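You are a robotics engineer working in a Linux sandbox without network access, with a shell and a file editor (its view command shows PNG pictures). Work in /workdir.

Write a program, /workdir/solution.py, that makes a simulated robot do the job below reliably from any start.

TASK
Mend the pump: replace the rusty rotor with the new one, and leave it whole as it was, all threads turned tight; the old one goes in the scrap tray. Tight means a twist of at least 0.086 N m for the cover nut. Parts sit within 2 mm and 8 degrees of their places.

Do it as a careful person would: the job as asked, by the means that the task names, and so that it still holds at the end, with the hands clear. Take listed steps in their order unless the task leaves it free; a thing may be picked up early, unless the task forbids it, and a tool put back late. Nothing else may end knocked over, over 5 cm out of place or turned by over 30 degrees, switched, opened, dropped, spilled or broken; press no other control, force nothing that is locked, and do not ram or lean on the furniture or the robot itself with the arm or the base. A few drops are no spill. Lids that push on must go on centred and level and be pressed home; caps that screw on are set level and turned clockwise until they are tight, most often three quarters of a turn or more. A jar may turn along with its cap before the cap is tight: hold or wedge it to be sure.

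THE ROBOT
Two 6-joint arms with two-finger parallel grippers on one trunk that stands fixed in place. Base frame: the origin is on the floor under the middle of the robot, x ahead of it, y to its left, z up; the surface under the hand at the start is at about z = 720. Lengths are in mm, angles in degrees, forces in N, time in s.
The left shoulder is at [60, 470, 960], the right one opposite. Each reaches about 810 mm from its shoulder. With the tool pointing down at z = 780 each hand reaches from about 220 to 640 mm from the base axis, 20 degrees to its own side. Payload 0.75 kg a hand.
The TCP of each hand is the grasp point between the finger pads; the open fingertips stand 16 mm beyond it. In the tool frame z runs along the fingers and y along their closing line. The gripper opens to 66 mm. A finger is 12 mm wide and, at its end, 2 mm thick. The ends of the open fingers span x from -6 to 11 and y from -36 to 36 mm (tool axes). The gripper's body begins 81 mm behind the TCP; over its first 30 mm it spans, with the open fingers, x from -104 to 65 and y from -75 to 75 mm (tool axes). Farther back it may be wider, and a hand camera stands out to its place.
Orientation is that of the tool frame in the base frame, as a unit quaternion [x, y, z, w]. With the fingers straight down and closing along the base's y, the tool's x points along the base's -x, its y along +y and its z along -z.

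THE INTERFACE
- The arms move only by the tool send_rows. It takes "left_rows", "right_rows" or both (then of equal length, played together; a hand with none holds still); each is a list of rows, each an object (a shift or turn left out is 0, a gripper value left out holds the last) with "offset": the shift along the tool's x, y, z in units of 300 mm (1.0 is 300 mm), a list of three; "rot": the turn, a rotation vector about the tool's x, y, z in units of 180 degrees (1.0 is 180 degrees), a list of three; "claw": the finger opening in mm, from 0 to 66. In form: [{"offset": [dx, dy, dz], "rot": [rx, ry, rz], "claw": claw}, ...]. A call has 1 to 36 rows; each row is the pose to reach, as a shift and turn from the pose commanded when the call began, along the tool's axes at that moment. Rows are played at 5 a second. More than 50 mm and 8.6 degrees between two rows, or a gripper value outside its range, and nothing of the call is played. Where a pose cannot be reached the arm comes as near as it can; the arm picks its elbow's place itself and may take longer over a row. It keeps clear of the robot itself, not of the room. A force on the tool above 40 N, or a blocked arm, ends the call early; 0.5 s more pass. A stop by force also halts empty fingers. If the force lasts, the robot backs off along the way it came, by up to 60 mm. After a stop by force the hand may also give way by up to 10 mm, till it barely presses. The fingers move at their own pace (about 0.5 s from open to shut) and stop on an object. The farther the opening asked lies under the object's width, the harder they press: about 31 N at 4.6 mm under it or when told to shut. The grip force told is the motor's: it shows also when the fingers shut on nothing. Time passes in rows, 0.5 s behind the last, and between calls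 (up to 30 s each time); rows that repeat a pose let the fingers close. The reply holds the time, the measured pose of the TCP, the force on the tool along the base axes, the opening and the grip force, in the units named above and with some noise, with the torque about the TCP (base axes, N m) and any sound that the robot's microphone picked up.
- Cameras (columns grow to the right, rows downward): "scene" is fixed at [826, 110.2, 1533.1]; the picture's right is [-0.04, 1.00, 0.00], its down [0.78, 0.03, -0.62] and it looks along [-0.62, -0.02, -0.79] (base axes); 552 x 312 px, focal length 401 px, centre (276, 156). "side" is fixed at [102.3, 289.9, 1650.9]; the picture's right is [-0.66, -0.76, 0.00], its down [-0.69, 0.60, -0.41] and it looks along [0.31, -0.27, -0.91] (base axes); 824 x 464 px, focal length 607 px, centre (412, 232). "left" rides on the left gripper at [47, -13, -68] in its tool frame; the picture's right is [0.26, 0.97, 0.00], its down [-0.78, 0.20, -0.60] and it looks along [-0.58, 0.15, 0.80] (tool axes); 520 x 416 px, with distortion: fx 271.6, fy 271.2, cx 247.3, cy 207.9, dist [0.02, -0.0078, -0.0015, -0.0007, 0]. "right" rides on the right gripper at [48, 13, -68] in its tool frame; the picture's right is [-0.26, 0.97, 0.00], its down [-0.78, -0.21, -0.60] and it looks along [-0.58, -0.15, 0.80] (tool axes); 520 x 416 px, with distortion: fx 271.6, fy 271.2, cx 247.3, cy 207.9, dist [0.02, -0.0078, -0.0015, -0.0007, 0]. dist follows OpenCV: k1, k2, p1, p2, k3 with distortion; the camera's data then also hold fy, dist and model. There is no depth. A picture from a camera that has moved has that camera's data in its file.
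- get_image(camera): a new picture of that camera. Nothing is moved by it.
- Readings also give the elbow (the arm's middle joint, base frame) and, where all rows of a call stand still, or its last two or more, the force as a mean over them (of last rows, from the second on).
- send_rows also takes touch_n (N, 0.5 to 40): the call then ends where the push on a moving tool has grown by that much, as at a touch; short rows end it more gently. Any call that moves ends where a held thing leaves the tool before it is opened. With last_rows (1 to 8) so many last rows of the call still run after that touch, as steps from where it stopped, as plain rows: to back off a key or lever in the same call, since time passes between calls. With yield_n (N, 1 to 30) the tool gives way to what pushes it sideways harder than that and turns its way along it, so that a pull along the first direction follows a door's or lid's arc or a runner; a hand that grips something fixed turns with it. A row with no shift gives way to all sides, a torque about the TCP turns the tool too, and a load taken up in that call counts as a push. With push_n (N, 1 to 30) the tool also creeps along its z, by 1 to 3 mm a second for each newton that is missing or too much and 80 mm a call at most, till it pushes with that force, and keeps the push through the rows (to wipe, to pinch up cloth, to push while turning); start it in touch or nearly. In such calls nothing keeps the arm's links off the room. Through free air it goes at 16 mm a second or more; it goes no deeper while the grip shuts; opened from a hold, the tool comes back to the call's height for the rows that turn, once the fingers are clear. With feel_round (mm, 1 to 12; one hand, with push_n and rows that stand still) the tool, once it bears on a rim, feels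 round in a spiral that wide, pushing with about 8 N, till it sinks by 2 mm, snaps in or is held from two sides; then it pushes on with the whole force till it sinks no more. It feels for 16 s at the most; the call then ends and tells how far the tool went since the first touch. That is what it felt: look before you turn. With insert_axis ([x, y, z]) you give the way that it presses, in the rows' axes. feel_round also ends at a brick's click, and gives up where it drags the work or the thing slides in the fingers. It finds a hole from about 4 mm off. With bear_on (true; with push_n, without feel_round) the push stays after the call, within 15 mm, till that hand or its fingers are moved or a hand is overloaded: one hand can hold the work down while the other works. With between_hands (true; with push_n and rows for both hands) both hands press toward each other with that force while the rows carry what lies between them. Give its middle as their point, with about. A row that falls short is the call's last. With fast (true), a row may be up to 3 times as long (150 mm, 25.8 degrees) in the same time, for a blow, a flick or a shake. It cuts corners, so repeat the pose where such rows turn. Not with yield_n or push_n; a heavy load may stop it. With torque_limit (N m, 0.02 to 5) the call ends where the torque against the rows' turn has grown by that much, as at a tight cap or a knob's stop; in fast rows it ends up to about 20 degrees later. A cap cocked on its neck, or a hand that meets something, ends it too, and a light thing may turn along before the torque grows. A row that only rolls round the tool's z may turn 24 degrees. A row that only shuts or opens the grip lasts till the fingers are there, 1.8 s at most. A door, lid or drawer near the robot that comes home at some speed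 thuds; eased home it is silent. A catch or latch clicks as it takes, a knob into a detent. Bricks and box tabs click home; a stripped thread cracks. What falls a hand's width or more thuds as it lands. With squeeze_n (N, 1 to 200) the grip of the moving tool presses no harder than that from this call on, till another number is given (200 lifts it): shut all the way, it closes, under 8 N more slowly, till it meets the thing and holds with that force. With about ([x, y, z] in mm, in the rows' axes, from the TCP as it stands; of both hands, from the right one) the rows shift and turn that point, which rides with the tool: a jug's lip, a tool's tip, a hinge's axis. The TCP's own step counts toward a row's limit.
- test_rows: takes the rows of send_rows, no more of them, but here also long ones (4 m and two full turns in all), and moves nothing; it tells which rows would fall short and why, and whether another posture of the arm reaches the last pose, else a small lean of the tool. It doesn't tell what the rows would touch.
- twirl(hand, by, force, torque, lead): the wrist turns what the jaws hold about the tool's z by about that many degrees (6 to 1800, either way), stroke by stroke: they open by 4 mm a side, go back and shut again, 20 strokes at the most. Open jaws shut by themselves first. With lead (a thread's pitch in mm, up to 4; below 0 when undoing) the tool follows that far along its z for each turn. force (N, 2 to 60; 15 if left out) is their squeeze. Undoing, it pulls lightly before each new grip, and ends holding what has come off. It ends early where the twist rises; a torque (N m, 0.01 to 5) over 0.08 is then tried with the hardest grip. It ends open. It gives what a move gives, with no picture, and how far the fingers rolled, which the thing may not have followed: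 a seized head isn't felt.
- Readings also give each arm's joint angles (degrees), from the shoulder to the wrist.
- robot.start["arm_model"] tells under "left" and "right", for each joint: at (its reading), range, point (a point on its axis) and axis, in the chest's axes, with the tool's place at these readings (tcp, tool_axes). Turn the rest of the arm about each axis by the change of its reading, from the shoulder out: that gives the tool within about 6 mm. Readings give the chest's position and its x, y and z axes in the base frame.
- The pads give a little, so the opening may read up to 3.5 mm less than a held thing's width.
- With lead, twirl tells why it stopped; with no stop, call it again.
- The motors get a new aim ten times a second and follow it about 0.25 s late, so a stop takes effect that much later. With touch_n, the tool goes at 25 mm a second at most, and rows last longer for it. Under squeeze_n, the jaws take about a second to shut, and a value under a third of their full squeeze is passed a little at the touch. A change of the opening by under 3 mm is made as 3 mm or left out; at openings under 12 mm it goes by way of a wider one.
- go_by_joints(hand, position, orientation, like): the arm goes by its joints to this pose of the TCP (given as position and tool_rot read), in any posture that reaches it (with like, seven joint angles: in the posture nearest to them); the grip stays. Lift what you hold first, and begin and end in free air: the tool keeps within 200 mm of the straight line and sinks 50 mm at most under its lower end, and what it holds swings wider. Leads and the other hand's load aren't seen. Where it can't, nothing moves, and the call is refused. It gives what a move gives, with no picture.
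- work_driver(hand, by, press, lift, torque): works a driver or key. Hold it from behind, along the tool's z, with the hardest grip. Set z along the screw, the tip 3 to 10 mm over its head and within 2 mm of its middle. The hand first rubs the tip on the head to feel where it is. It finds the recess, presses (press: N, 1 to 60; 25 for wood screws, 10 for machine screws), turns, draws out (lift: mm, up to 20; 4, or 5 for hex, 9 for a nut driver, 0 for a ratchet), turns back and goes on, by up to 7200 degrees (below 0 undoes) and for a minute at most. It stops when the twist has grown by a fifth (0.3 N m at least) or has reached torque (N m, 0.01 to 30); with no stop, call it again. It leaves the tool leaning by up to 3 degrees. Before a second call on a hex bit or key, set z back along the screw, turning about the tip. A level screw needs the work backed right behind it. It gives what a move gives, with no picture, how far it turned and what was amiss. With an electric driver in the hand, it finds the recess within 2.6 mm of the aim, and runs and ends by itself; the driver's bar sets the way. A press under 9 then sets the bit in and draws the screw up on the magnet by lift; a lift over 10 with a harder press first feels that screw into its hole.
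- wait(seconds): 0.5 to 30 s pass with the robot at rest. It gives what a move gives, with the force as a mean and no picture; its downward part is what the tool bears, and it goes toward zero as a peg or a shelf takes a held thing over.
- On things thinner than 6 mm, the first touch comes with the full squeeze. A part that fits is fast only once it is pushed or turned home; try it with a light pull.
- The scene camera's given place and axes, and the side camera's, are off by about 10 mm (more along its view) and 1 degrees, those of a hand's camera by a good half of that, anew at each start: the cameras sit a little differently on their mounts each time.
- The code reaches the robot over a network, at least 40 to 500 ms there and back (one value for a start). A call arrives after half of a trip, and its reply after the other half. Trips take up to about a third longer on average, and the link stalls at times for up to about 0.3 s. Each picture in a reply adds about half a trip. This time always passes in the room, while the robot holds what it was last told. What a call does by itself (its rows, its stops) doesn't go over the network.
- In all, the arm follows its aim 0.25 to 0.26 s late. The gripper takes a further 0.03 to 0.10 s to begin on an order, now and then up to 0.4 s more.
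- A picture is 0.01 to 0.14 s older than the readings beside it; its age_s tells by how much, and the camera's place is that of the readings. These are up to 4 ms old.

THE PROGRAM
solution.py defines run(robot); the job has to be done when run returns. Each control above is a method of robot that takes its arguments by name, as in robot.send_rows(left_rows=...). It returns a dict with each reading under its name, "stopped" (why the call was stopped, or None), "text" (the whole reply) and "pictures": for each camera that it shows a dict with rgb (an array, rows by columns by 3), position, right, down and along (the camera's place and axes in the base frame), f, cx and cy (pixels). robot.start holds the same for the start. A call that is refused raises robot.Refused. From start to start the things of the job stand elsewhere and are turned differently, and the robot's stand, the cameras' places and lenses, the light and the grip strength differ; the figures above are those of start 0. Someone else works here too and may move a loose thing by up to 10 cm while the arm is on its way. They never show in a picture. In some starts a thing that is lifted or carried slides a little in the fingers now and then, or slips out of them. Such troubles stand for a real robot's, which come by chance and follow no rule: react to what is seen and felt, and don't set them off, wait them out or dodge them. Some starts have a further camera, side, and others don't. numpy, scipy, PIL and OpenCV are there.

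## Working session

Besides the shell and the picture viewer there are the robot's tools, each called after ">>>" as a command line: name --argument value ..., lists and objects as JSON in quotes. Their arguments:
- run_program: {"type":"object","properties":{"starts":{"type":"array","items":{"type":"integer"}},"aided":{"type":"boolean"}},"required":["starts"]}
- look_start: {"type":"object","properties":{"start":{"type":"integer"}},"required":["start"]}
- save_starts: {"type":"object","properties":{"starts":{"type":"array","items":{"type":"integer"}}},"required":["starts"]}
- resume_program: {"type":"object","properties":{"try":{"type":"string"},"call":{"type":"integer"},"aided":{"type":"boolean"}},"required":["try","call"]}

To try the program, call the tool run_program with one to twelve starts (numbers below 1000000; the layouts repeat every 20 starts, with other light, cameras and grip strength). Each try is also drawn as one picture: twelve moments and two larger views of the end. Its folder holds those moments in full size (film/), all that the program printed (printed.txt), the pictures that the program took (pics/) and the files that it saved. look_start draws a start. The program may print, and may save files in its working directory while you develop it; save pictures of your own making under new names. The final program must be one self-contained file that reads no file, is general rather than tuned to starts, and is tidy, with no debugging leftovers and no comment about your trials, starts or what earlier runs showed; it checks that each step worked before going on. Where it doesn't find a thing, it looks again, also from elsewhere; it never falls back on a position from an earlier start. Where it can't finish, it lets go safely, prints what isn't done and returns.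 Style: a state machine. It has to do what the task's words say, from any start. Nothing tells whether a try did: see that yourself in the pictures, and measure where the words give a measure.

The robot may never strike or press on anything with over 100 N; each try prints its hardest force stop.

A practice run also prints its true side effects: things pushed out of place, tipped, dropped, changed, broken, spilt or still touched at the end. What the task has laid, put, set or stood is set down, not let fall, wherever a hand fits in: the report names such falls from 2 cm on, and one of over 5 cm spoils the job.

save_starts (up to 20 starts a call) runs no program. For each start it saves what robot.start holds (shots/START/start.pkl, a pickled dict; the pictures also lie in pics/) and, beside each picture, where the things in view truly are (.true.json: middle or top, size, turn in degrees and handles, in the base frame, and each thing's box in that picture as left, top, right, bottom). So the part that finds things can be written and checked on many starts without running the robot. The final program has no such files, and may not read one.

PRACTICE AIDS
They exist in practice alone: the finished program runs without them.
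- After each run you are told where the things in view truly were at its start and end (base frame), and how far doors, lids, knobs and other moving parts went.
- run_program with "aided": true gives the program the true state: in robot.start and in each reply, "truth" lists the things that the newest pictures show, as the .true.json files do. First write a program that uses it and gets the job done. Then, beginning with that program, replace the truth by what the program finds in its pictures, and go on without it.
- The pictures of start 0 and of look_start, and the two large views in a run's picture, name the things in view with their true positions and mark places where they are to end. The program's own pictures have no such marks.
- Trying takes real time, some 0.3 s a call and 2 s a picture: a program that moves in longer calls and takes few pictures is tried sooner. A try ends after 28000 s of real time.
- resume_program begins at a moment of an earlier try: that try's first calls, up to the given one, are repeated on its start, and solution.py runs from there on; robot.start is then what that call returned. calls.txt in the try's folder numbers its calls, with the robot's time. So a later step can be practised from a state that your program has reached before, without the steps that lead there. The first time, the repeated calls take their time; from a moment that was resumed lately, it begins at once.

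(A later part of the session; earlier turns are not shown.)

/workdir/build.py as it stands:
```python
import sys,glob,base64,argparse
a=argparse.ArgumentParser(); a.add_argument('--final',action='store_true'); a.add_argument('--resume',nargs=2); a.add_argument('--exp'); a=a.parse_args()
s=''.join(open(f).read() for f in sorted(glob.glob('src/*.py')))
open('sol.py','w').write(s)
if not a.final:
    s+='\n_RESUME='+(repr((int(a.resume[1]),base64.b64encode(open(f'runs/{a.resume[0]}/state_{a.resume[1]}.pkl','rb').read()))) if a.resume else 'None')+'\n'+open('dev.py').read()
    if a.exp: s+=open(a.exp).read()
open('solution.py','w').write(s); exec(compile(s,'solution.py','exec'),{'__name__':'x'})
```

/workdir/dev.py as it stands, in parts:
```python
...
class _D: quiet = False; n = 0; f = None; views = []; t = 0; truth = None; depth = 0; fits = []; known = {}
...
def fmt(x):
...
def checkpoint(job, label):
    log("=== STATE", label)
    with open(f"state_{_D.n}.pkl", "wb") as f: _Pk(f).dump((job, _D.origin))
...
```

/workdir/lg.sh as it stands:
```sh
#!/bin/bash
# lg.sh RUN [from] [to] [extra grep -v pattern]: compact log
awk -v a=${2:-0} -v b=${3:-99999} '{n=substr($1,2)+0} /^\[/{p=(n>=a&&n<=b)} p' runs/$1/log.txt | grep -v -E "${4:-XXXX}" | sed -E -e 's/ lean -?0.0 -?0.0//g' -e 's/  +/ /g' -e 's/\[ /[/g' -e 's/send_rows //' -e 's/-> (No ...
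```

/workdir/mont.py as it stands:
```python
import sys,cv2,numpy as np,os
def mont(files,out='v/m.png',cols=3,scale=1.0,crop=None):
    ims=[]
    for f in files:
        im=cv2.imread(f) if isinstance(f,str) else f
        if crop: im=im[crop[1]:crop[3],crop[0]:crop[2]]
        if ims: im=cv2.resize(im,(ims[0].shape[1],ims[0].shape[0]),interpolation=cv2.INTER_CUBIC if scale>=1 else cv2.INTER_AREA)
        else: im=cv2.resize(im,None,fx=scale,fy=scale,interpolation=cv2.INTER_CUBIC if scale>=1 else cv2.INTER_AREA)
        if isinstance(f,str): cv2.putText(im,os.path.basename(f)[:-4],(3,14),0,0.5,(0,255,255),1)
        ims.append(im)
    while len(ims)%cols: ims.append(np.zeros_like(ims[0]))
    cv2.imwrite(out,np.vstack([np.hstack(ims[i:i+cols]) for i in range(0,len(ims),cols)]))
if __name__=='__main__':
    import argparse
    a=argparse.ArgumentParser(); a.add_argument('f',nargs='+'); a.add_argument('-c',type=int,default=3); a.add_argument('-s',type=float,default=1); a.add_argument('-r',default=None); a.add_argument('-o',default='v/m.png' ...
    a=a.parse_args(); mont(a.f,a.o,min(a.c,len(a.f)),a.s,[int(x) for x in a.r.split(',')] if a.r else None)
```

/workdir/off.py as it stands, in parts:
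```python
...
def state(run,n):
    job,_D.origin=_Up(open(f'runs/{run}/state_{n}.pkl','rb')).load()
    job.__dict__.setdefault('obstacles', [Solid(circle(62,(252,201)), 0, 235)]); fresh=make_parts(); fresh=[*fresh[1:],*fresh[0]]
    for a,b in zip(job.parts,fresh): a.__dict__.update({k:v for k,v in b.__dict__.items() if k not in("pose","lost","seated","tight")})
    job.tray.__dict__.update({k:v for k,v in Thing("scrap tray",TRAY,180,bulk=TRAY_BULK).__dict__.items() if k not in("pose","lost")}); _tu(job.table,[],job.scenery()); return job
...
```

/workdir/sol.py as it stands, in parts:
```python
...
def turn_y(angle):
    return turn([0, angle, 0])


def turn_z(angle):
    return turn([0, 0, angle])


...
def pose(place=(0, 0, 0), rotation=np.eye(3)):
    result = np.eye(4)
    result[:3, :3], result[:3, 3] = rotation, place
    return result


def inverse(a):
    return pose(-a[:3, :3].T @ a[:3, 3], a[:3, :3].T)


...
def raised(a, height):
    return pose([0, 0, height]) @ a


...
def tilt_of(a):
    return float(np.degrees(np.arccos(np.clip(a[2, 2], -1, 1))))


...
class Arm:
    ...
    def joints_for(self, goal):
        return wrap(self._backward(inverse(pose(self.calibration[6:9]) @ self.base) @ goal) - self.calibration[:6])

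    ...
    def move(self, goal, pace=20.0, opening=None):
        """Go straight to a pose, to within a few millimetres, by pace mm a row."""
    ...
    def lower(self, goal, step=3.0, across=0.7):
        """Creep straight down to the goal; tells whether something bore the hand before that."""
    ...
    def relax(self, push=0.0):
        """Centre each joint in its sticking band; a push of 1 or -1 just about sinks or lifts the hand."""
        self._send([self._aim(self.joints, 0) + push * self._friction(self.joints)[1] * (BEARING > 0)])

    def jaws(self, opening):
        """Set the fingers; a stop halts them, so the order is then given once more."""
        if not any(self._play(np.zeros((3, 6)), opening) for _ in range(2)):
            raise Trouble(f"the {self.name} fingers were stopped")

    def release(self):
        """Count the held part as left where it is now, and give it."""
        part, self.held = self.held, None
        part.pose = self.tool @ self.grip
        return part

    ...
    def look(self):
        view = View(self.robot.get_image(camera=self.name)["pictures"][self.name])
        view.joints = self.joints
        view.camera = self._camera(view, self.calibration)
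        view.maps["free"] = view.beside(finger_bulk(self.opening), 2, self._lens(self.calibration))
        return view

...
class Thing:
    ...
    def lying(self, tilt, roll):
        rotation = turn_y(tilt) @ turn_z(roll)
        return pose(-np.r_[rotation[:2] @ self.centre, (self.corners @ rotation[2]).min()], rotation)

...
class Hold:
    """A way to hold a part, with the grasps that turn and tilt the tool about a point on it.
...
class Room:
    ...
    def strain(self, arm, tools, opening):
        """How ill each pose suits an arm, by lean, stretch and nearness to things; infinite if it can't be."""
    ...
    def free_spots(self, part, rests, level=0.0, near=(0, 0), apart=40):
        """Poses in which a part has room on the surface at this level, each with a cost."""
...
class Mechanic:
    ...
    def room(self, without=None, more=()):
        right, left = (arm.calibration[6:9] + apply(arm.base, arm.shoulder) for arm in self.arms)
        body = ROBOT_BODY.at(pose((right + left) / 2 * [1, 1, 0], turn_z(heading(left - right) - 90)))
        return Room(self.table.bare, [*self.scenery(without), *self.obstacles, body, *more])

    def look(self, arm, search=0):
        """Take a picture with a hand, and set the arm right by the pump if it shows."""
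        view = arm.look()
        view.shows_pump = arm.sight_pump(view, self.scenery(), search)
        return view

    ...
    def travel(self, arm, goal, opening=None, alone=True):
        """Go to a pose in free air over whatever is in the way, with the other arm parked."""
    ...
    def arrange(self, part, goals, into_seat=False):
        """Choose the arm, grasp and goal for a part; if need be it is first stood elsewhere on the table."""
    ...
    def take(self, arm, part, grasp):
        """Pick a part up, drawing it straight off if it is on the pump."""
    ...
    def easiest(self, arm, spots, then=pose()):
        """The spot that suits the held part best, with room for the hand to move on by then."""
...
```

```bash
cd /workdir; grep -n "COVER\b\|COVER =\|BOSS" src/b_vision.py | head
```

```text
344:COVER = [Solid(LOZENGE, 0, 8, "any", "rim"), Solid(circle(13.8), 8, 24), contour(circle(7.8), 24),
347:BOSS = [*(solid.at(pose(), True) for solid in COVER[:2]), COVER[2], contour(circle(13.8), 24)]
```

```bash
cd /workdir
sed -n 335,352p src/b_vision.py; grep -n "def fingers" -A14 src/b_vision.py; grep -n "def finger_bulk" -A12 src/b_vision.py; ls runs/044_start164 | grep state; grep -l "STATE turn_over" runs/*/log.txt
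```

```text
STUDS = [(0, -STUD_Y), (0, STUD_Y)]
LOZENGE = hull(np.vstack([circle(36.9, corners=72)] + [circle(10.9, stud) for stud in STUDS]))
LOBES = rotor_outline()
HOUSING = [Solid(rectangle(41.75, 71.7), 0, 9.4, "blue", step=3), Solid(rectangle(36, 24, (26, 0)), 10, 36),
           Solid(LOZENGE, 30, BODY_TOP - 4.5), contour(LOZENGE, BODY_TOP, 2),
           *(Solid(circle(4, stud), BODY_TOP, STUD_TOP) for stud in STUDS)]
RING = [contour(ring_outline(), 0)]
STUD_HOLES = [circle(4.5, stud) for stud in STUDS]
COVER = [Solid(LOZENGE, 0, 8, "any", "rim"), Solid(circle(13.8), 8, 24), contour(circle(7.8), 24),
         *(contour(hole, 8) for hole in STUD_HOLES),
         *(contour(outline, 0, 2).at(pose(rotation=DOWN)) for outline in (LOZENGE, circle(7.8), *STUD_HOLES))]
BOSS = [*(solid.at(pose(), True) for solid in COVER[:2]), COVER[2], contour(circle(13.8), 24)]
NUT = [Solid(circle(8.5), 0, 1.5, "brass", step=1), Solid(circle(7.5, corners=6), 2.2, 10.4, "brass", step=1),
       Solid(circle(7.5, corners=6), 2.2, 10.4, "any", "all", 1), contour(circle(4.2), 11, 1)]
TRAY = [Solid(rounded(67, 57.5), 1.5, 28.5, "red", step=4, upper=rounded(70.3, 60.1))]
TRAY_BULK = [Solid(rectangle(70, 60), 0, TRAY_FLOOR),
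             *(Solid(rectangle(3, 60, (x, 0)), 0, 30) for x in (-67, 67)),
363:def fingers(opening, length=22.0, colour=None):
364-    """The tapered ends of the two fingers, in the tool frame."""
365-    def section(side, back):
366-        x0, x1 = -2.1 - 0.348 * back, 7.81 + 0.198 * back
367-        y0, y1 = opening / 2 - 0.05 + 0.092 * back, opening / 2 + 1.67 + 0.432 * back
368-        return rectangle((x1 - x0) / 2, (y1 - y0) / 2, ((x0 + x1) / 2, side * (y0 + y1) / 2))
369-
370-    solids = [Solid(section(side, length), FINGER_END - length, FINGER_END, colour, step=0.8,
371-                    upper=section(side, 0)) for side in (-1, 1)]
372-    for solid in solids:
373-        real = solid.points[:, 2] > FINGER_END - length + 0.1
374-        solid.points, solid.along, solid.faces = solid.points[real], solid.along[real], solid.faces[real]
375-    return solids
376-
377-
378:def finger_bulk(opening):
379-    """The corners of four convex pieces that hold all of the fingers, in the tool frame."""
380-    sections = ((45, (-18, 16.7), (4, 21)), (55, (-30, 21.5), (8, 38)), (72, (-36, 21), (6, 60)))
381-    root = np.array([(x, opening / 2 + y, FINGER_END - back) for back, xs, ys in sections for x in xs for y in ys])
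382-    return [finger.corners for finger in fingers(opening, 55)] + [root, root * [1, -1, 1]]
383-
384-
385-def pump_likeness(view, places):
386-    """How much of the pump's blue plate the view shows at each pose."""
387-    floor = grid(np.arange(-57, 58, 7.6), np.arange(-87, 88, 7.9), [9])
388-    blue = view.share("blue", 0.15, 0.45)
389-    eye = apply(inverse(places[len(places) // 2]), view.camera[:3, 3])
390-    plate = (np.abs(floor[:, 0]) < 42) & (np.abs(floor[:, 1]) < 72) & ~HOUSING[2].hides(floor, eye)
state_0.pkl
state_154.pkl
state_164.pkl
state_270.pkl
state_279.pkl
state_302.pkl
state_304.pkl
state_322.pkl
state_381.pkl
state_413.pkl
state_415.pkl
state_423.pkl
state_435.pkl
state_451.pkl
state_468.pkl
state_470.pkl
state_478.pkl
state_49.pkl
state_534.pkl
state_550.pkl
state_552.pkl
state_560.pkl
state_566.pkl
state_57.pkl
state_634.pkl
runs/025_start81/log.txt
runs/025_start87/log.txt
runs/026_start81/log.txt
runs/027_start89/log.txt
runs/027_start95/log.txt
runs/027_start98/log.txt
runs/029_start89/log.txt
runs/031_start120/log.txt
runs/035_start117/log.txt
runs/035_start125/log.txt
runs/040_start150/log.txt
runs/044_start164/log.txt
```

```bash
cd /workdir && python show.py 044_start164 356 358 361 458 460 519 -n
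```

```text
(no output)
```

View /workdir/v/m.png

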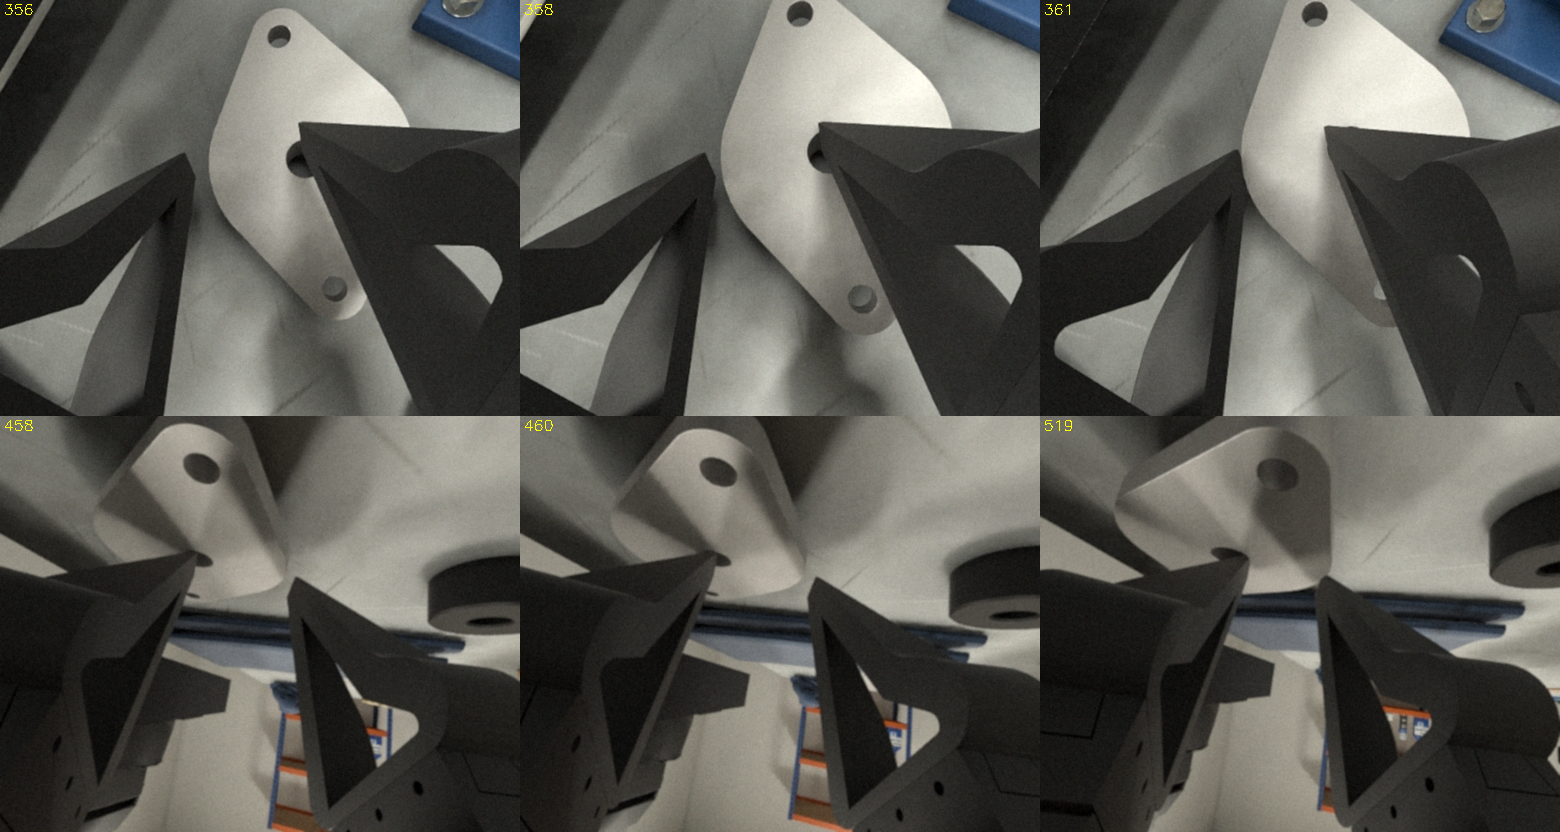

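```bash
cd /workdir && cat > exp10.py <<'E'

def _spots(job, part):
    rests = [part.lying(tilt, roll) for tilt in (70, 75) for roll in (90, 270)]
    return [(spot, cost + tilt_of(spot) / 6) for spot, cost in job.room(part).free_spots(part, rests)]
def experiment(job, robot):
    part = job.cover
    arm, grasp, _ = job.arrange(part, _spots(job, part))
    job.take(arm, part, grasp)
    checkpoint(job, "held")
E
python build.py --resume 044_start164 322 --exp exp10.py
```

```text
(no output)
```

>>> resume_program --try "044_start164" --call 322 --aided true

```text
start 164: the program ran to its end; ended at 652 s after 42 calls; force stops 0; side effects: op cover is still touched; picture: runs/045_start164/film.png
truly, at the start (base frame, mm): rotor middle [414.0, -134.0, 751.0], turned 167.0 degrees; pump cover middle [320.0, 20.0, 786.0], turned -90.0 degrees; cover nut middle [320.0, 68.0, 788.0], turned -90.0 degrees; cover nut middle [320.0, -28.0, 788.0], turned -90.0 degrees; rusty rotor middle [320.0, 20.0, 781.0], turned -90.0 degrees; scrap top [320.0, 168.0, 724.0], turned 177.0 degrees; kitchen roll middle [570.0, 220.0, 835.0], turned 90.0 degrees; rotor rest middle [393.0, -193.0, 731.0], turned -74.0 degrees; scrap tray middle [320.0, 168.0, 735.0], turned 177.0 degrees; leaflet middle [584.0, -62.0, 853.0], turned -90.0 degrees; folded blue shorts middle [279.0, -462.0, 744.0], turned -89.0 degrees; folded blue shorts middle [283.0, -458.0, 728.0], turned -91.0 degrees; oil can middle [770.0, 220.0, 813.0], turned 160.0 degrees
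truly, at the end (base frame, mm): outer rotor ring middle [320.0, 23.0, 767.0], turned -90.0 degrees; rotor middle [414.0, -134.0, 751.0], turned 167.0 degrees; pump cover middle [276.0, -125.0, 751.0], turned 137.0 degrees; cover nut middle [416.0, 76.0, 725.0], turned 14.0 degrees; cover nut middle [416.0, 123.0, 725.0], turned -31.0 degrees; rusty rotor middle [320.0, 20.0, 781.0], turned -90.0 degrees; scrap top [320.0, 168.0, 724.0], turned 177.0 degrees; rotor rest middle [393.0, -193.0, 731.0], turned -74.0 degrees; folded blue shorts middle [283.0, -458.0, 728.0], turned -91.0 degrees; folded blue shorts middle [279.0, -462.0, 744.0], turned -89.0 degrees; leaflet middle [584.0, -62.0, 853.0], turned -90.0 degrees; scrap tray middle [320.0, 168.0, 735.0], turned 177.0 degrees; kitchen roll middle [570.0, 220.0, 835.0], turned 90.0 degrees
```

```bash
cd /workdir && ls runs/045_start164 | grep state; cat > exp11.py <<'E'

def _spots(job, part):
    rests = [part.lying(tilt, roll) for tilt in (70, 75) for roll in (90, 270)]
    return [(spot, cost + tilt_of(spot) / 6) for spot, cost in job.room(part).free_spots(part, rests)]
def experiment(job, robot):
    part = job.cover; part.hold = part.rim_holds[0]
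    arm = job.working[-1]
    back = pose([0, 0, -1.5 * part.radius])
    tool = job.easiest(arm, _spots(job, part), back) @ inverse(arm.grip)
    job.travel(arm, raised(tool, 25))
    arm.lower(raised(tool, -3), across=3)
    arm.relax()
    def snap():
        arm.look(); robot.get_image(camera="scene")
    snap()
    arm.release().lost = True
    arm.jaws(part.hold.opening)
    snap()
    start = arm.tool
    for k in range(1, 8):
        arm.move(raised(start @ pose([0, 0, -10 * k]), k), 3)
        snap()
E
python build.py --resume 045_start164 364 --exp exp11.py
```

```text
state_364.pkl
```

>>> resume_program --try "045_start164" --call 364 --aided true

```text
start 164: the program ran to its end; ended at 700 s after 41 calls; force stops 0; side effects: none; picture: runs/046_start164/film.png
truly, at the start (base frame, mm): rotor middle [414.0, -134.0, 751.0], turned 167.0 degrees; pump cover middle [320.0, 20.0, 786.0], turned -90.0 degrees; cover nut middle [320.0, 68.0, 788.0], turned -90.0 degrees; cover nut middle [320.0, -28.0, 788.0], turned -90.0 degrees; rusty rotor middle [320.0, 20.0, 781.0], turned -90.0 degrees; scrap top [320.0, 168.0, 724.0], turned 177.0 degrees; kitchen roll middle [570.0, 220.0, 835.0], turned 90.0 degrees; rotor rest middle [393.0, -193.0, 731.0], turned -74.0 degrees; scrap tray middle [320.0, 168.0, 735.0], turned 177.0 degrees; leaflet middle [584.0, -62.0, 853.0], turned -90.0 degrees; folded blue shorts middle [279.0, -462.0, 744.0], turned -89.0 degrees; folded blue shorts middle [283.0, -458.0, 728.0], turned -91.0 degrees; oil can middle [770.0, 220.0, 813.0], turned 160.0 degrees
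truly, at the end (base frame, mm): outer rotor ring middle [320.0, 23.0, 767.0], turned -90.0 degrees; rotor middle [414.0, -134.0, 751.0], turned 167.0 degrees; pump cover middle [280.0, -143.0, 732.0], turned 165.0 degrees; cover nut middle [416.0, 76.0, 725.0], turned 14.0 degrees; cover nut middle [416.0, 123.0, 725.0], turned -31.0 degrees; rusty rotor middle [320.0, 20.0, 781.0], turned -90.0 degrees; scrap top [320.0, 168.0, 724.0], turned 177.0 degrees; rotor rest middle [393.0, -193.0, 731.0], turned -74.0 degrees; leaflet middle [584.0, -62.0, 853.0], turned -90.0 degrees; scrap tray middle [320.0, 168.0, 735.0], turned 177.0 degrees; folded blue shorts middle [283.0, -458.0, 728.0], turned -91.0 degrees; folded blue shorts middle [279.0, -462.0, 744.0], turned -89.0 degrees; kitchen roll middle [570.0, 220.0, 835.0], turned 90.0 degrees
```

```bash
cd /workdir && grep -o "^\[[0-9]* \|pump cover \[[^;]*" runs/046_start164/log.txt | grep -B1 cover | grep -v "^--" | paste - - ; ls runs/046_start164/pics | head -40; python - <<'E'
import cv2,glob,numpy as np
fs=sorted(glob.glob('runs/046_start164/pics/*right.png'))[-9:]; gs=sorted(glob.glob('runs/046_start164/pics/*scene.png'))[-9:]
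a=[cv2.resize(cv2.imread(f),(260,208)) for f in fs[:6]]
b=[cv2.resize(cv2.imread(f)[80:200,180:330],(260,208),interpolation=cv2.INTER_CUBIC) for f in gs[:6]]
cv2.imwrite('v/m.png',np.vstack([np.hstack(a),np.hstack(b)]))
E
```

```text
[380 	pump cover [ -89. -105.   60.] y137.0 t73
[383 	pump cover [ -88. -106.   60.] y137.0 t72
[386 	pump cover [ -84. -111.   60.] y138.0 t69
[387 	pump cover [ -83. -111.   60.] y140.0 t70
[389 	pump cover [ -75. -111.   59.] y166.0 t78
[390 	pump cover [ -75. -110.   59.] y168.0 t78
[392 	pump cover [ -68. -113.   58.] y165.0 t73
[395 	pump cover [ -40. -163.   12.] y165.0 t0
410_right.json
410_right.png
427_right.json
427_right.png
428_scene.json
428_scene.png
430_right.json
430_right.png
431_scene.json
431_scene.png
433_right.json
433_right.png
434_scene.json
434_scene.png
436_right.json
436_right.png
437_scene.json
437_scene.png
439_right.json
439_right.png
440_scene.json
440_scene.png
442_right.json
442_right.png
443_scene.json
443_scene.png
445_right.json
445_right.png
446_scene.json
446_scene.png
448_right.json
448_right.png
449_scene.json
449_scene.png
451_right.json
451_right.png
452_scene.json
452_scene.png
```

View /workdir/v/m.png

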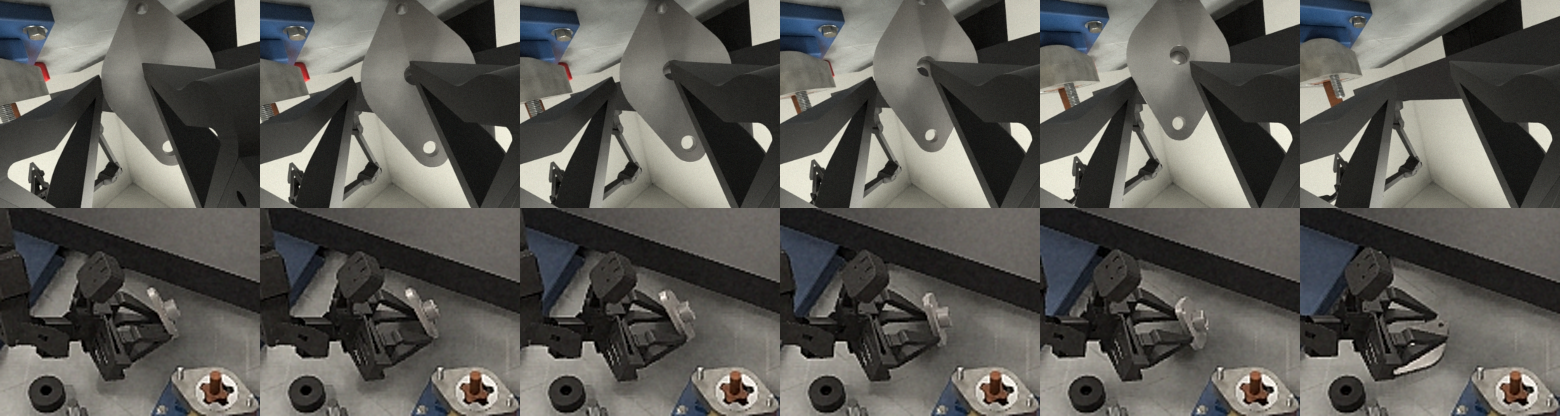

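```bash
cd /workdir && cat > exp12.py <<'E'

def _spots(job, part):
    rests = [part.lying(tilt, roll) for tilt in (70, 75) for roll in (90, 270)]
    return [(spot, cost + tilt_of(spot) / 6) for spot, cost in job.room(part).free_spots(part, rests)]
def experiment(job, robot):
    k = int(open("/workdir/v/counter").read()); open("/workdir/v/counter", "w").write(str(k + 1))
    part = job.cover; part.hold = part.rim_holds[0]
    arm = job.working[-1]
    back = pose([0, 0, -1.5 * part.radius])
    spots = _spots(job, part)
    for _ in range(k % 6 + 1):
        spot = job.easiest(arm, spots, back); spots = [s for s in spots if s[0] is not spot]
    tool = spot @ inverse(arm.grip)
    job.travel(arm, raised(tool, 25))
    arm.lower(raised(tool, -3), across=3)
    arm.relax()
    arm.release().lost = True
    arm.jaws(part.hold.opening)
    robot.get_image(camera="scene")
    goal = raised(arm.tool @ back, 8)
    arm.move(goal, 45)
    arm.move(raised(arm.tool, 40), 5)
    arm.look(); robot.get_image(camera="scene")
    t = _D.known["pump cover"]
    print(k, fmt(spot), np.array(t["centre"]) - _D.origin, t["yaw"], t["tilt"])
E
echo 0 > v/counter; python build.py --resume 045_start164 364 --exp exp12.py
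```

```text
(no output)
```

>>> resume_program --try "045_start164" --call 364 --aided true

```text
start 164: the program ran to its end; ended at 685 s after 21 calls; force stops 0; side effects: none; picture: runs/047_start164/film.png
truly, at the start (base frame, mm): rotor middle [414.0, -134.0, 751.0], turned 167.0 degrees; pump cover middle [320.0, 20.0, 786.0], turned -90.0 degrees; cover nut middle [320.0, 68.0, 788.0], turned -90.0 degrees; cover nut middle [320.0, -28.0, 788.0], turned -90.0 degrees; rusty rotor middle [320.0, 20.0, 781.0], turned -90.0 degrees; scrap top [320.0, 168.0, 724.0], turned 177.0 degrees; kitchen roll middle [570.0, 220.0, 835.0], turned 90.0 degrees; rotor rest middle [393.0, -193.0, 731.0], turned -74.0 degrees; scrap tray middle [320.0, 168.0, 735.0], turned 177.0 degrees; leaflet middle [584.0, -62.0, 853.0], turned -90.0 degrees; folded blue shorts middle [279.0, -462.0, 744.0], turned -89.0 degrees; folded blue shorts middle [283.0, -458.0, 728.0], turned -91.0 degrees; oil can middle [770.0, 220.0, 813.0], turned 160.0 degrees
truly, at the end (base frame, mm): 
0 <-84.8 -113.2 57.0 yaw 45 lean -43.1 43.1> [ -89. -106.   60.] 137.0 72
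```

View /workdir/runs/047_start164/film.png

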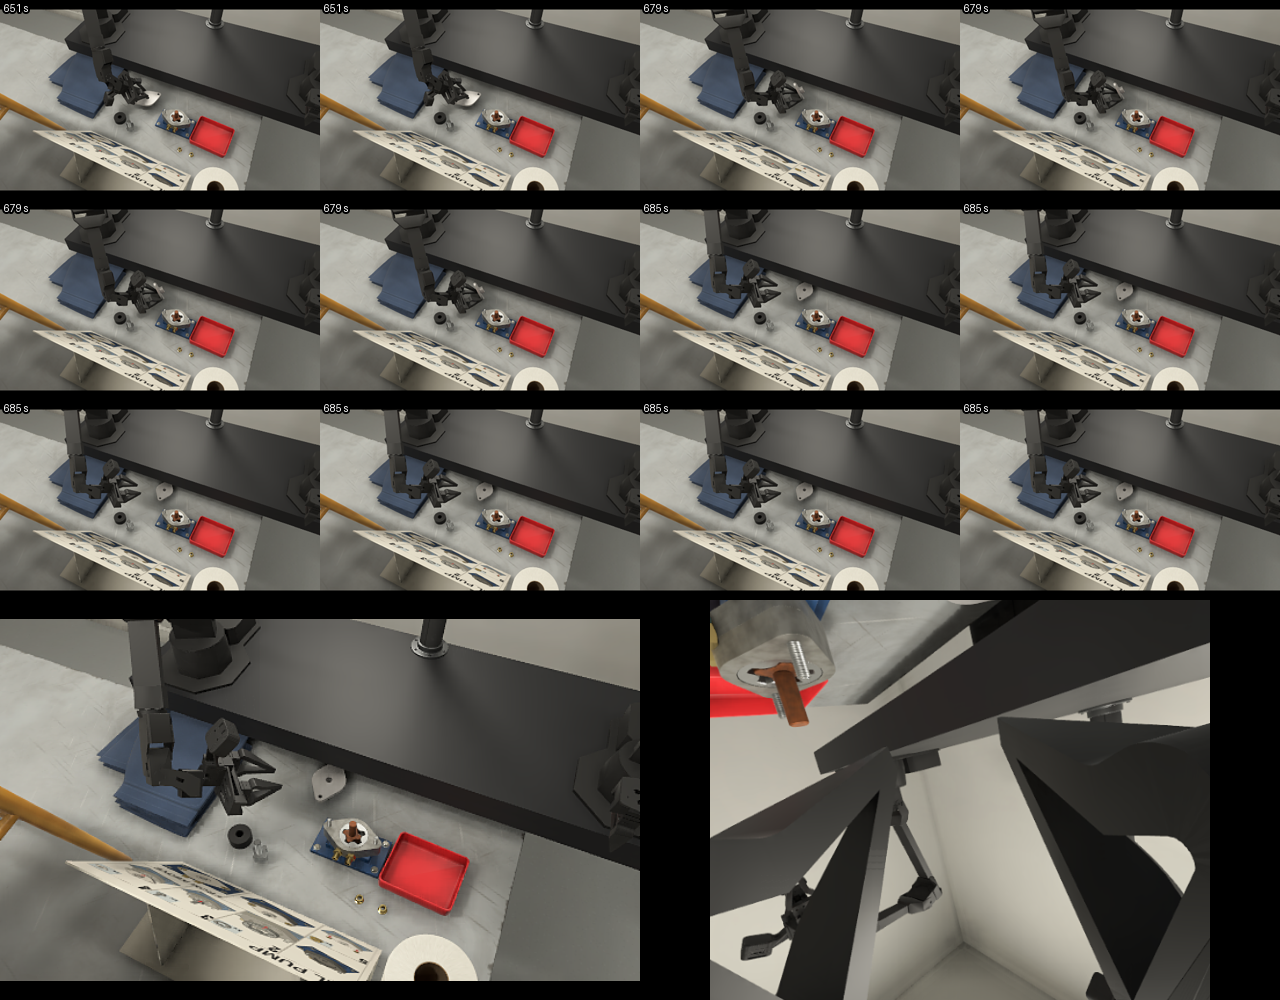

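```bash
cd /workdir && W=220 ./lg.sh 047_start164 376 400 "posefit|  fit"
```

```text
[376 674s] . right [269.7, -85.0, 789.7] F [-2.1, -3.3, 7.0] T [-0.15, 0.16, 0.08] w 29.40 32.90
[376 674s] correct right <-60.9 -107.0 61.1 yaw 136 lean 39.9 -39.5 v> 0.00 at <-59.2 -106.0 63.5 yaw 135 lean 39.7 -39.7 v> press 0.29
[377 675s] . right [269.9, -84.9, 789.5] F [-2.9, -5.6, 11.5] T [-0.15, 0.2, 0.06] w 29.40 33.10
[377 675s] correct right <-60.9 -107.0 60.5 yaw 136 lean 39.9 -39.5 v> 0.00 at <-59.0 -105.9 63.4 yaw 135 lean 39.6 -39.7 v> press 0.57
[378 676s] . right [269.5, -85.3, 789.3] F [0.6, -1.2, 8.0] T [-0.05, 0.02, -0.11] w 29.40 32.60
[378 676s] correct right <-60.9 -107.0 60.4 yaw 136 lean 39.9 -39.5 v> 0.25 at <-59.4 -106.3 63.1 yaw 135 lean 39.9 -39.7 v> press 0.68
[378 676s] lower right <-60.9 -107.0 59.5 yaw 136 lean 39.9 -39.5 v> across=3 at <-59.4 -106.3 63.1 yaw 135 lean 39.9 -39.7 v> press 0.68
[379 677s] . right [269.5, -85.3, 789.3] F [0.7, 1.8, 0.9] T [0.14, 0.12, -0.02] w 29.40 33.40
[379 677s] relax right at <-59.5 -106.3 63.2 yaw 135 lean 39.9 -39.7 v> press -1.05
[380 679s] . right [269.6, -85.7, 789.0] F [0.9, 0.2, -1.1] T [0.02, 0.02, 0.0] w 39.40 0.00
[381 679s] TRUTH outer rotor ring [0. 3. 47.] y-90.0 t0; rotor [94. -154. 31.] y167.0 t0; pump cover [-89. -106. 60.] y137.0 t72; cover nut [96. 56. 5.] y14.0 t0; cover nut [96. 103. 5.] y-31.0 t0; rusty rotor [0. 0. 61.
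[382 681s] . right [326.6, -144.3, 833.3] F [-1.0, -0.9, -2.5] T [-0.03, -0.11, -0.11] w 39.40 0.10
[382 681s] move right <-1.4 -164.3 109.5 yaw 135 lean 39.9 -39.6 v> 45 at <-1.1 -163.9 107.0 yaw 136 lean 39.9 -39.4 v> press -2.40
[383 684s] . right [326.9, -144.9, 871.9] F [4.8, 2.6, -3.3] T [-0.08, -0.11, -0.1] w 39.40 0.10
[383 684s] move right <-1.1 -163.9 147.0 yaw 136 lean 39.9 -39.4 v> 5 at <-0.1 -164.0 145.5 yaw 136 lean 39.9 -39.2 v> press -2.25
[385 684s] END real 34.53 cpu 1.12
```

```bash
cd /workdir && cat off.py && cat > t9.py <<'E'
exec(open('off.py').read())
import time
job=state('045_start164',364)
cover=job.cover; room=job.room(cover)
boss=cover.holds[0]
for giver in job.arms:
  taker=[a for a in job.arms if a is not giver][0]
  for tilt in (140,160,180,200,220):
    hold=Hold((21,0,0),(-0.2,11.8),31.3,(90,270),(tilt,),spare=8,rise=0)
    for g in hold.grasps:
      cam=(g@giver.mount)[:3,2]
      t0=time.time()
      P=[(x,y,z,yaw,t,r) for x in (-20,40) for y in (-60,0,60) for z in (190,) for yaw in range(0,360,15) for t in (70,80,90,100,110) for r in (90,270)]
      M=np.array([pose(p[:3],turn_z(p[3])@turn_y(p[4])@turn_z(p[5])) for p in P])
      cg=room.strain(giver,M@g,39); ok=np.where(np.isfinite(cg))[0]
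      res=[]
      for i in ok:
        ct=room.strain(taker,M[i]@boss.grasps,41)
        if np.isfinite(ct).any(): res.append((cg[i]+ct.min(),i,ct.argmin()))
      res.sort()
      if res:
        c,i,j=res[0]; print(giver.name,tilt,'view %.0f'%np.degrees(np.arccos(cam[2])),len(ok),len(res),'%.1f'%c,P[i],giver.joints_for(M[i]@g).round(),taker.joints_for(M[i]@boss.grasps[j]).round(),'%.1fs'%(time.time()-t0))
      else: print(giver.name,tilt,len(ok),'none')
E
python build.py && python t9.py
```

```text
"""offline access to checkpoints: from off import *; job=state(RUN,N)"""
import io,os
exec(open('solution.py').read())
class _R:
    start={}; Refused=RuntimeError
_D.f=open('/tmp/off.log','w'); _D.robot=_Proxy(_R())
def state(run,n):
    job,_D.origin=_Up(open(f'runs/{run}/state_{n}.pkl','rb')).load()
    job.__dict__.setdefault('obstacles', [Solid(circle(62,(252,201)), 0, 235)]); fresh=make_parts(); fresh=[*fresh[1:],*fresh[0]]
    for a,b in zip(job.parts,fresh): a.__dict__.update({k:v for k,v in b.__dict__.items() if k not in("pose","lost","seated","tight")})
    job.tray.__dict__.update({k:v for k,v in Thing("scrap tray",TRAY,180,bulk=TRAY_BULK).__dict__.items() if k not in("pose","lost")}); _tu(job.table,[],job.scenery()); return job
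import pickle
def _draw(s): pass
def recs(run): return {r['n']:r for r in pickle.load(open(f'runs/{run}/views.pkl','rb'))}
def load(r):
    v=View(dict(r['pic'],rgb=cv2.imdecode(r['png'],1))); v.n=r['n']; _D.views.clear()
    for k in('camera','tool','lens'):
        if k in r: setattr(v,k,r[k])
    v.maps['free']=np.unpackbits(r['free']).reshape(v.maps['free'].shape).astype(np.float32); return v
right 140 view 76 337 290 11.3 (-20, -60, 190, 90, 70, 90) [ 45.  18. 127. 121.  50.  30.] [ 59.  25.  86.  20.  46. -46.] 0.5s
right 140 view 76 341 269 11.4 (-20, -60, 190, 75, 70, 270) [ 47.  17. 129. 141.  43.  21.] [ 56.  29.  80.  26.  55. -64.] 0.5s
right 160 view 56 207 170 13.5 (-20, -60, 190, 90, 100, 90) [ 47.  14. 124. 106.  38.  47.] [ 53.  24. 109.  98.  34.  55.] 0.3s
right 160 view 56 210 159 13.4 (40, 60, 190, 75, 90, 270) [ 52.  34.  97. 132.  30.  37.] [ 33.  22. 103.  60.  58.  68.] 0.2s
right 180 view 37 135 89 15.5 (-20, -60, 190, 90, 110, 90) [ 45.  18. 127. 121.  50.  30.] [ 51.  27. 112. 117.  44.  35.] 0.2s
right 180 view 37 136 90 15.4 (40, 60, 190, 75, 110, 270) [ 52.  34.  97. 132.  30.  37.] [ 28.  30. 108.  82.  69.  44.] 0.2s
right 200 view 18 210 159 13.4 (40, 60, 190, 105, 110, 270) [ 47.  44.  62.  54.  56. -84.] [ 37.  18. 130. 125.  49.  25.] 0.3s
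right 200 view 18 207 170 13.6 (-20, -60, 190, 105, 110, 90) [  44.   16.  112.   70.   47. -110.] [ 59.  24. 119. 150.  37.  16.] 0.3s
right 220 view 10 352 280 11.4 (40, 0, 190, 75, 110, 270) [ 51.  29.  80.  18.  45. -34.] [35. 34. 99. 85. 64. 49.] 0.5s
right 220 view 10 348 301 11.4 (-20, 60, 190, 75, 110, 90) [ 66.  31.  77.   8.  43. -13.] [ 32.  23. 120.  89.  66.  38.] 0.5s
left 140 view 76 383 281 11.5 (40, 60, 190, 255, 70, 90) [ 29.  32. 101.  82.  68.  49.] [ 57.  35.  69.  13.  48. -24.] 0.5s
left 140 view 76 377 301 11.4 (40, 60, 190, 240, 70, 270) [29. 33. 98. 72. 79. 48.] [61. 34. 71.  1. 46.  0.] 0.5s
left 160 view 56 223 161 13.4 (40, 60, 190, 300, 90, 90) [ 44.  16. 130. 152.  40.  13.] [44. 48. 55. 54. 71. 87.] 0.3s
left 160 view 56 223 171 13.5 (-20, -60, 190, 255, 100, 270) [ 51.  27. 101.  81.  46.  63.] [ 50.  11. 130. 133.  30.  31.] 0.3s
left 180 view 37 141 95 15.5 (40, 60, 190, 300, 110, 90) [ 44.  16. 130. 152.  40.  13.] [42. 46. 75. 86. 63. 47.] 0.2s
left 180 view 37 138 92 15.5 (-20, -60, 190, 255, 110, 270) [ 50.  30. 104.  97.  53.  47.] [ 49.  16. 134. 146.  46.  16.] 0.2s
left 200 view 18 224 172 13.5 (-20, -60, 190, 255, 110, 270) [ 54.  26.  96.  62.  43. -98.] [ 49.  16. 134. 146.  46.  16.] 0.3s
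left 200 view 18 220 158 13.5 (-20, -60, 190, 255, 110, 90) [ 51.  32.  86.  58.  48. -94.] [ 49.  16. 134. 146.  46.  16.] 0.3s
left 220 view 10 388 312 11.3 (-20, -60, 190, 270, 110, 270) [ 62.  26.  86.  18.  44. -42.] [ 41.  20. 126. 117.  53.  31.] 0.5s
left 220 view 10 389 287 11.3 (-20, -60, 190, 270, 110, 90) [ 58.  30.  79.  20.  48. -46.] [ 41.  20. 126. 117.  53.  31.] 0.5s
```

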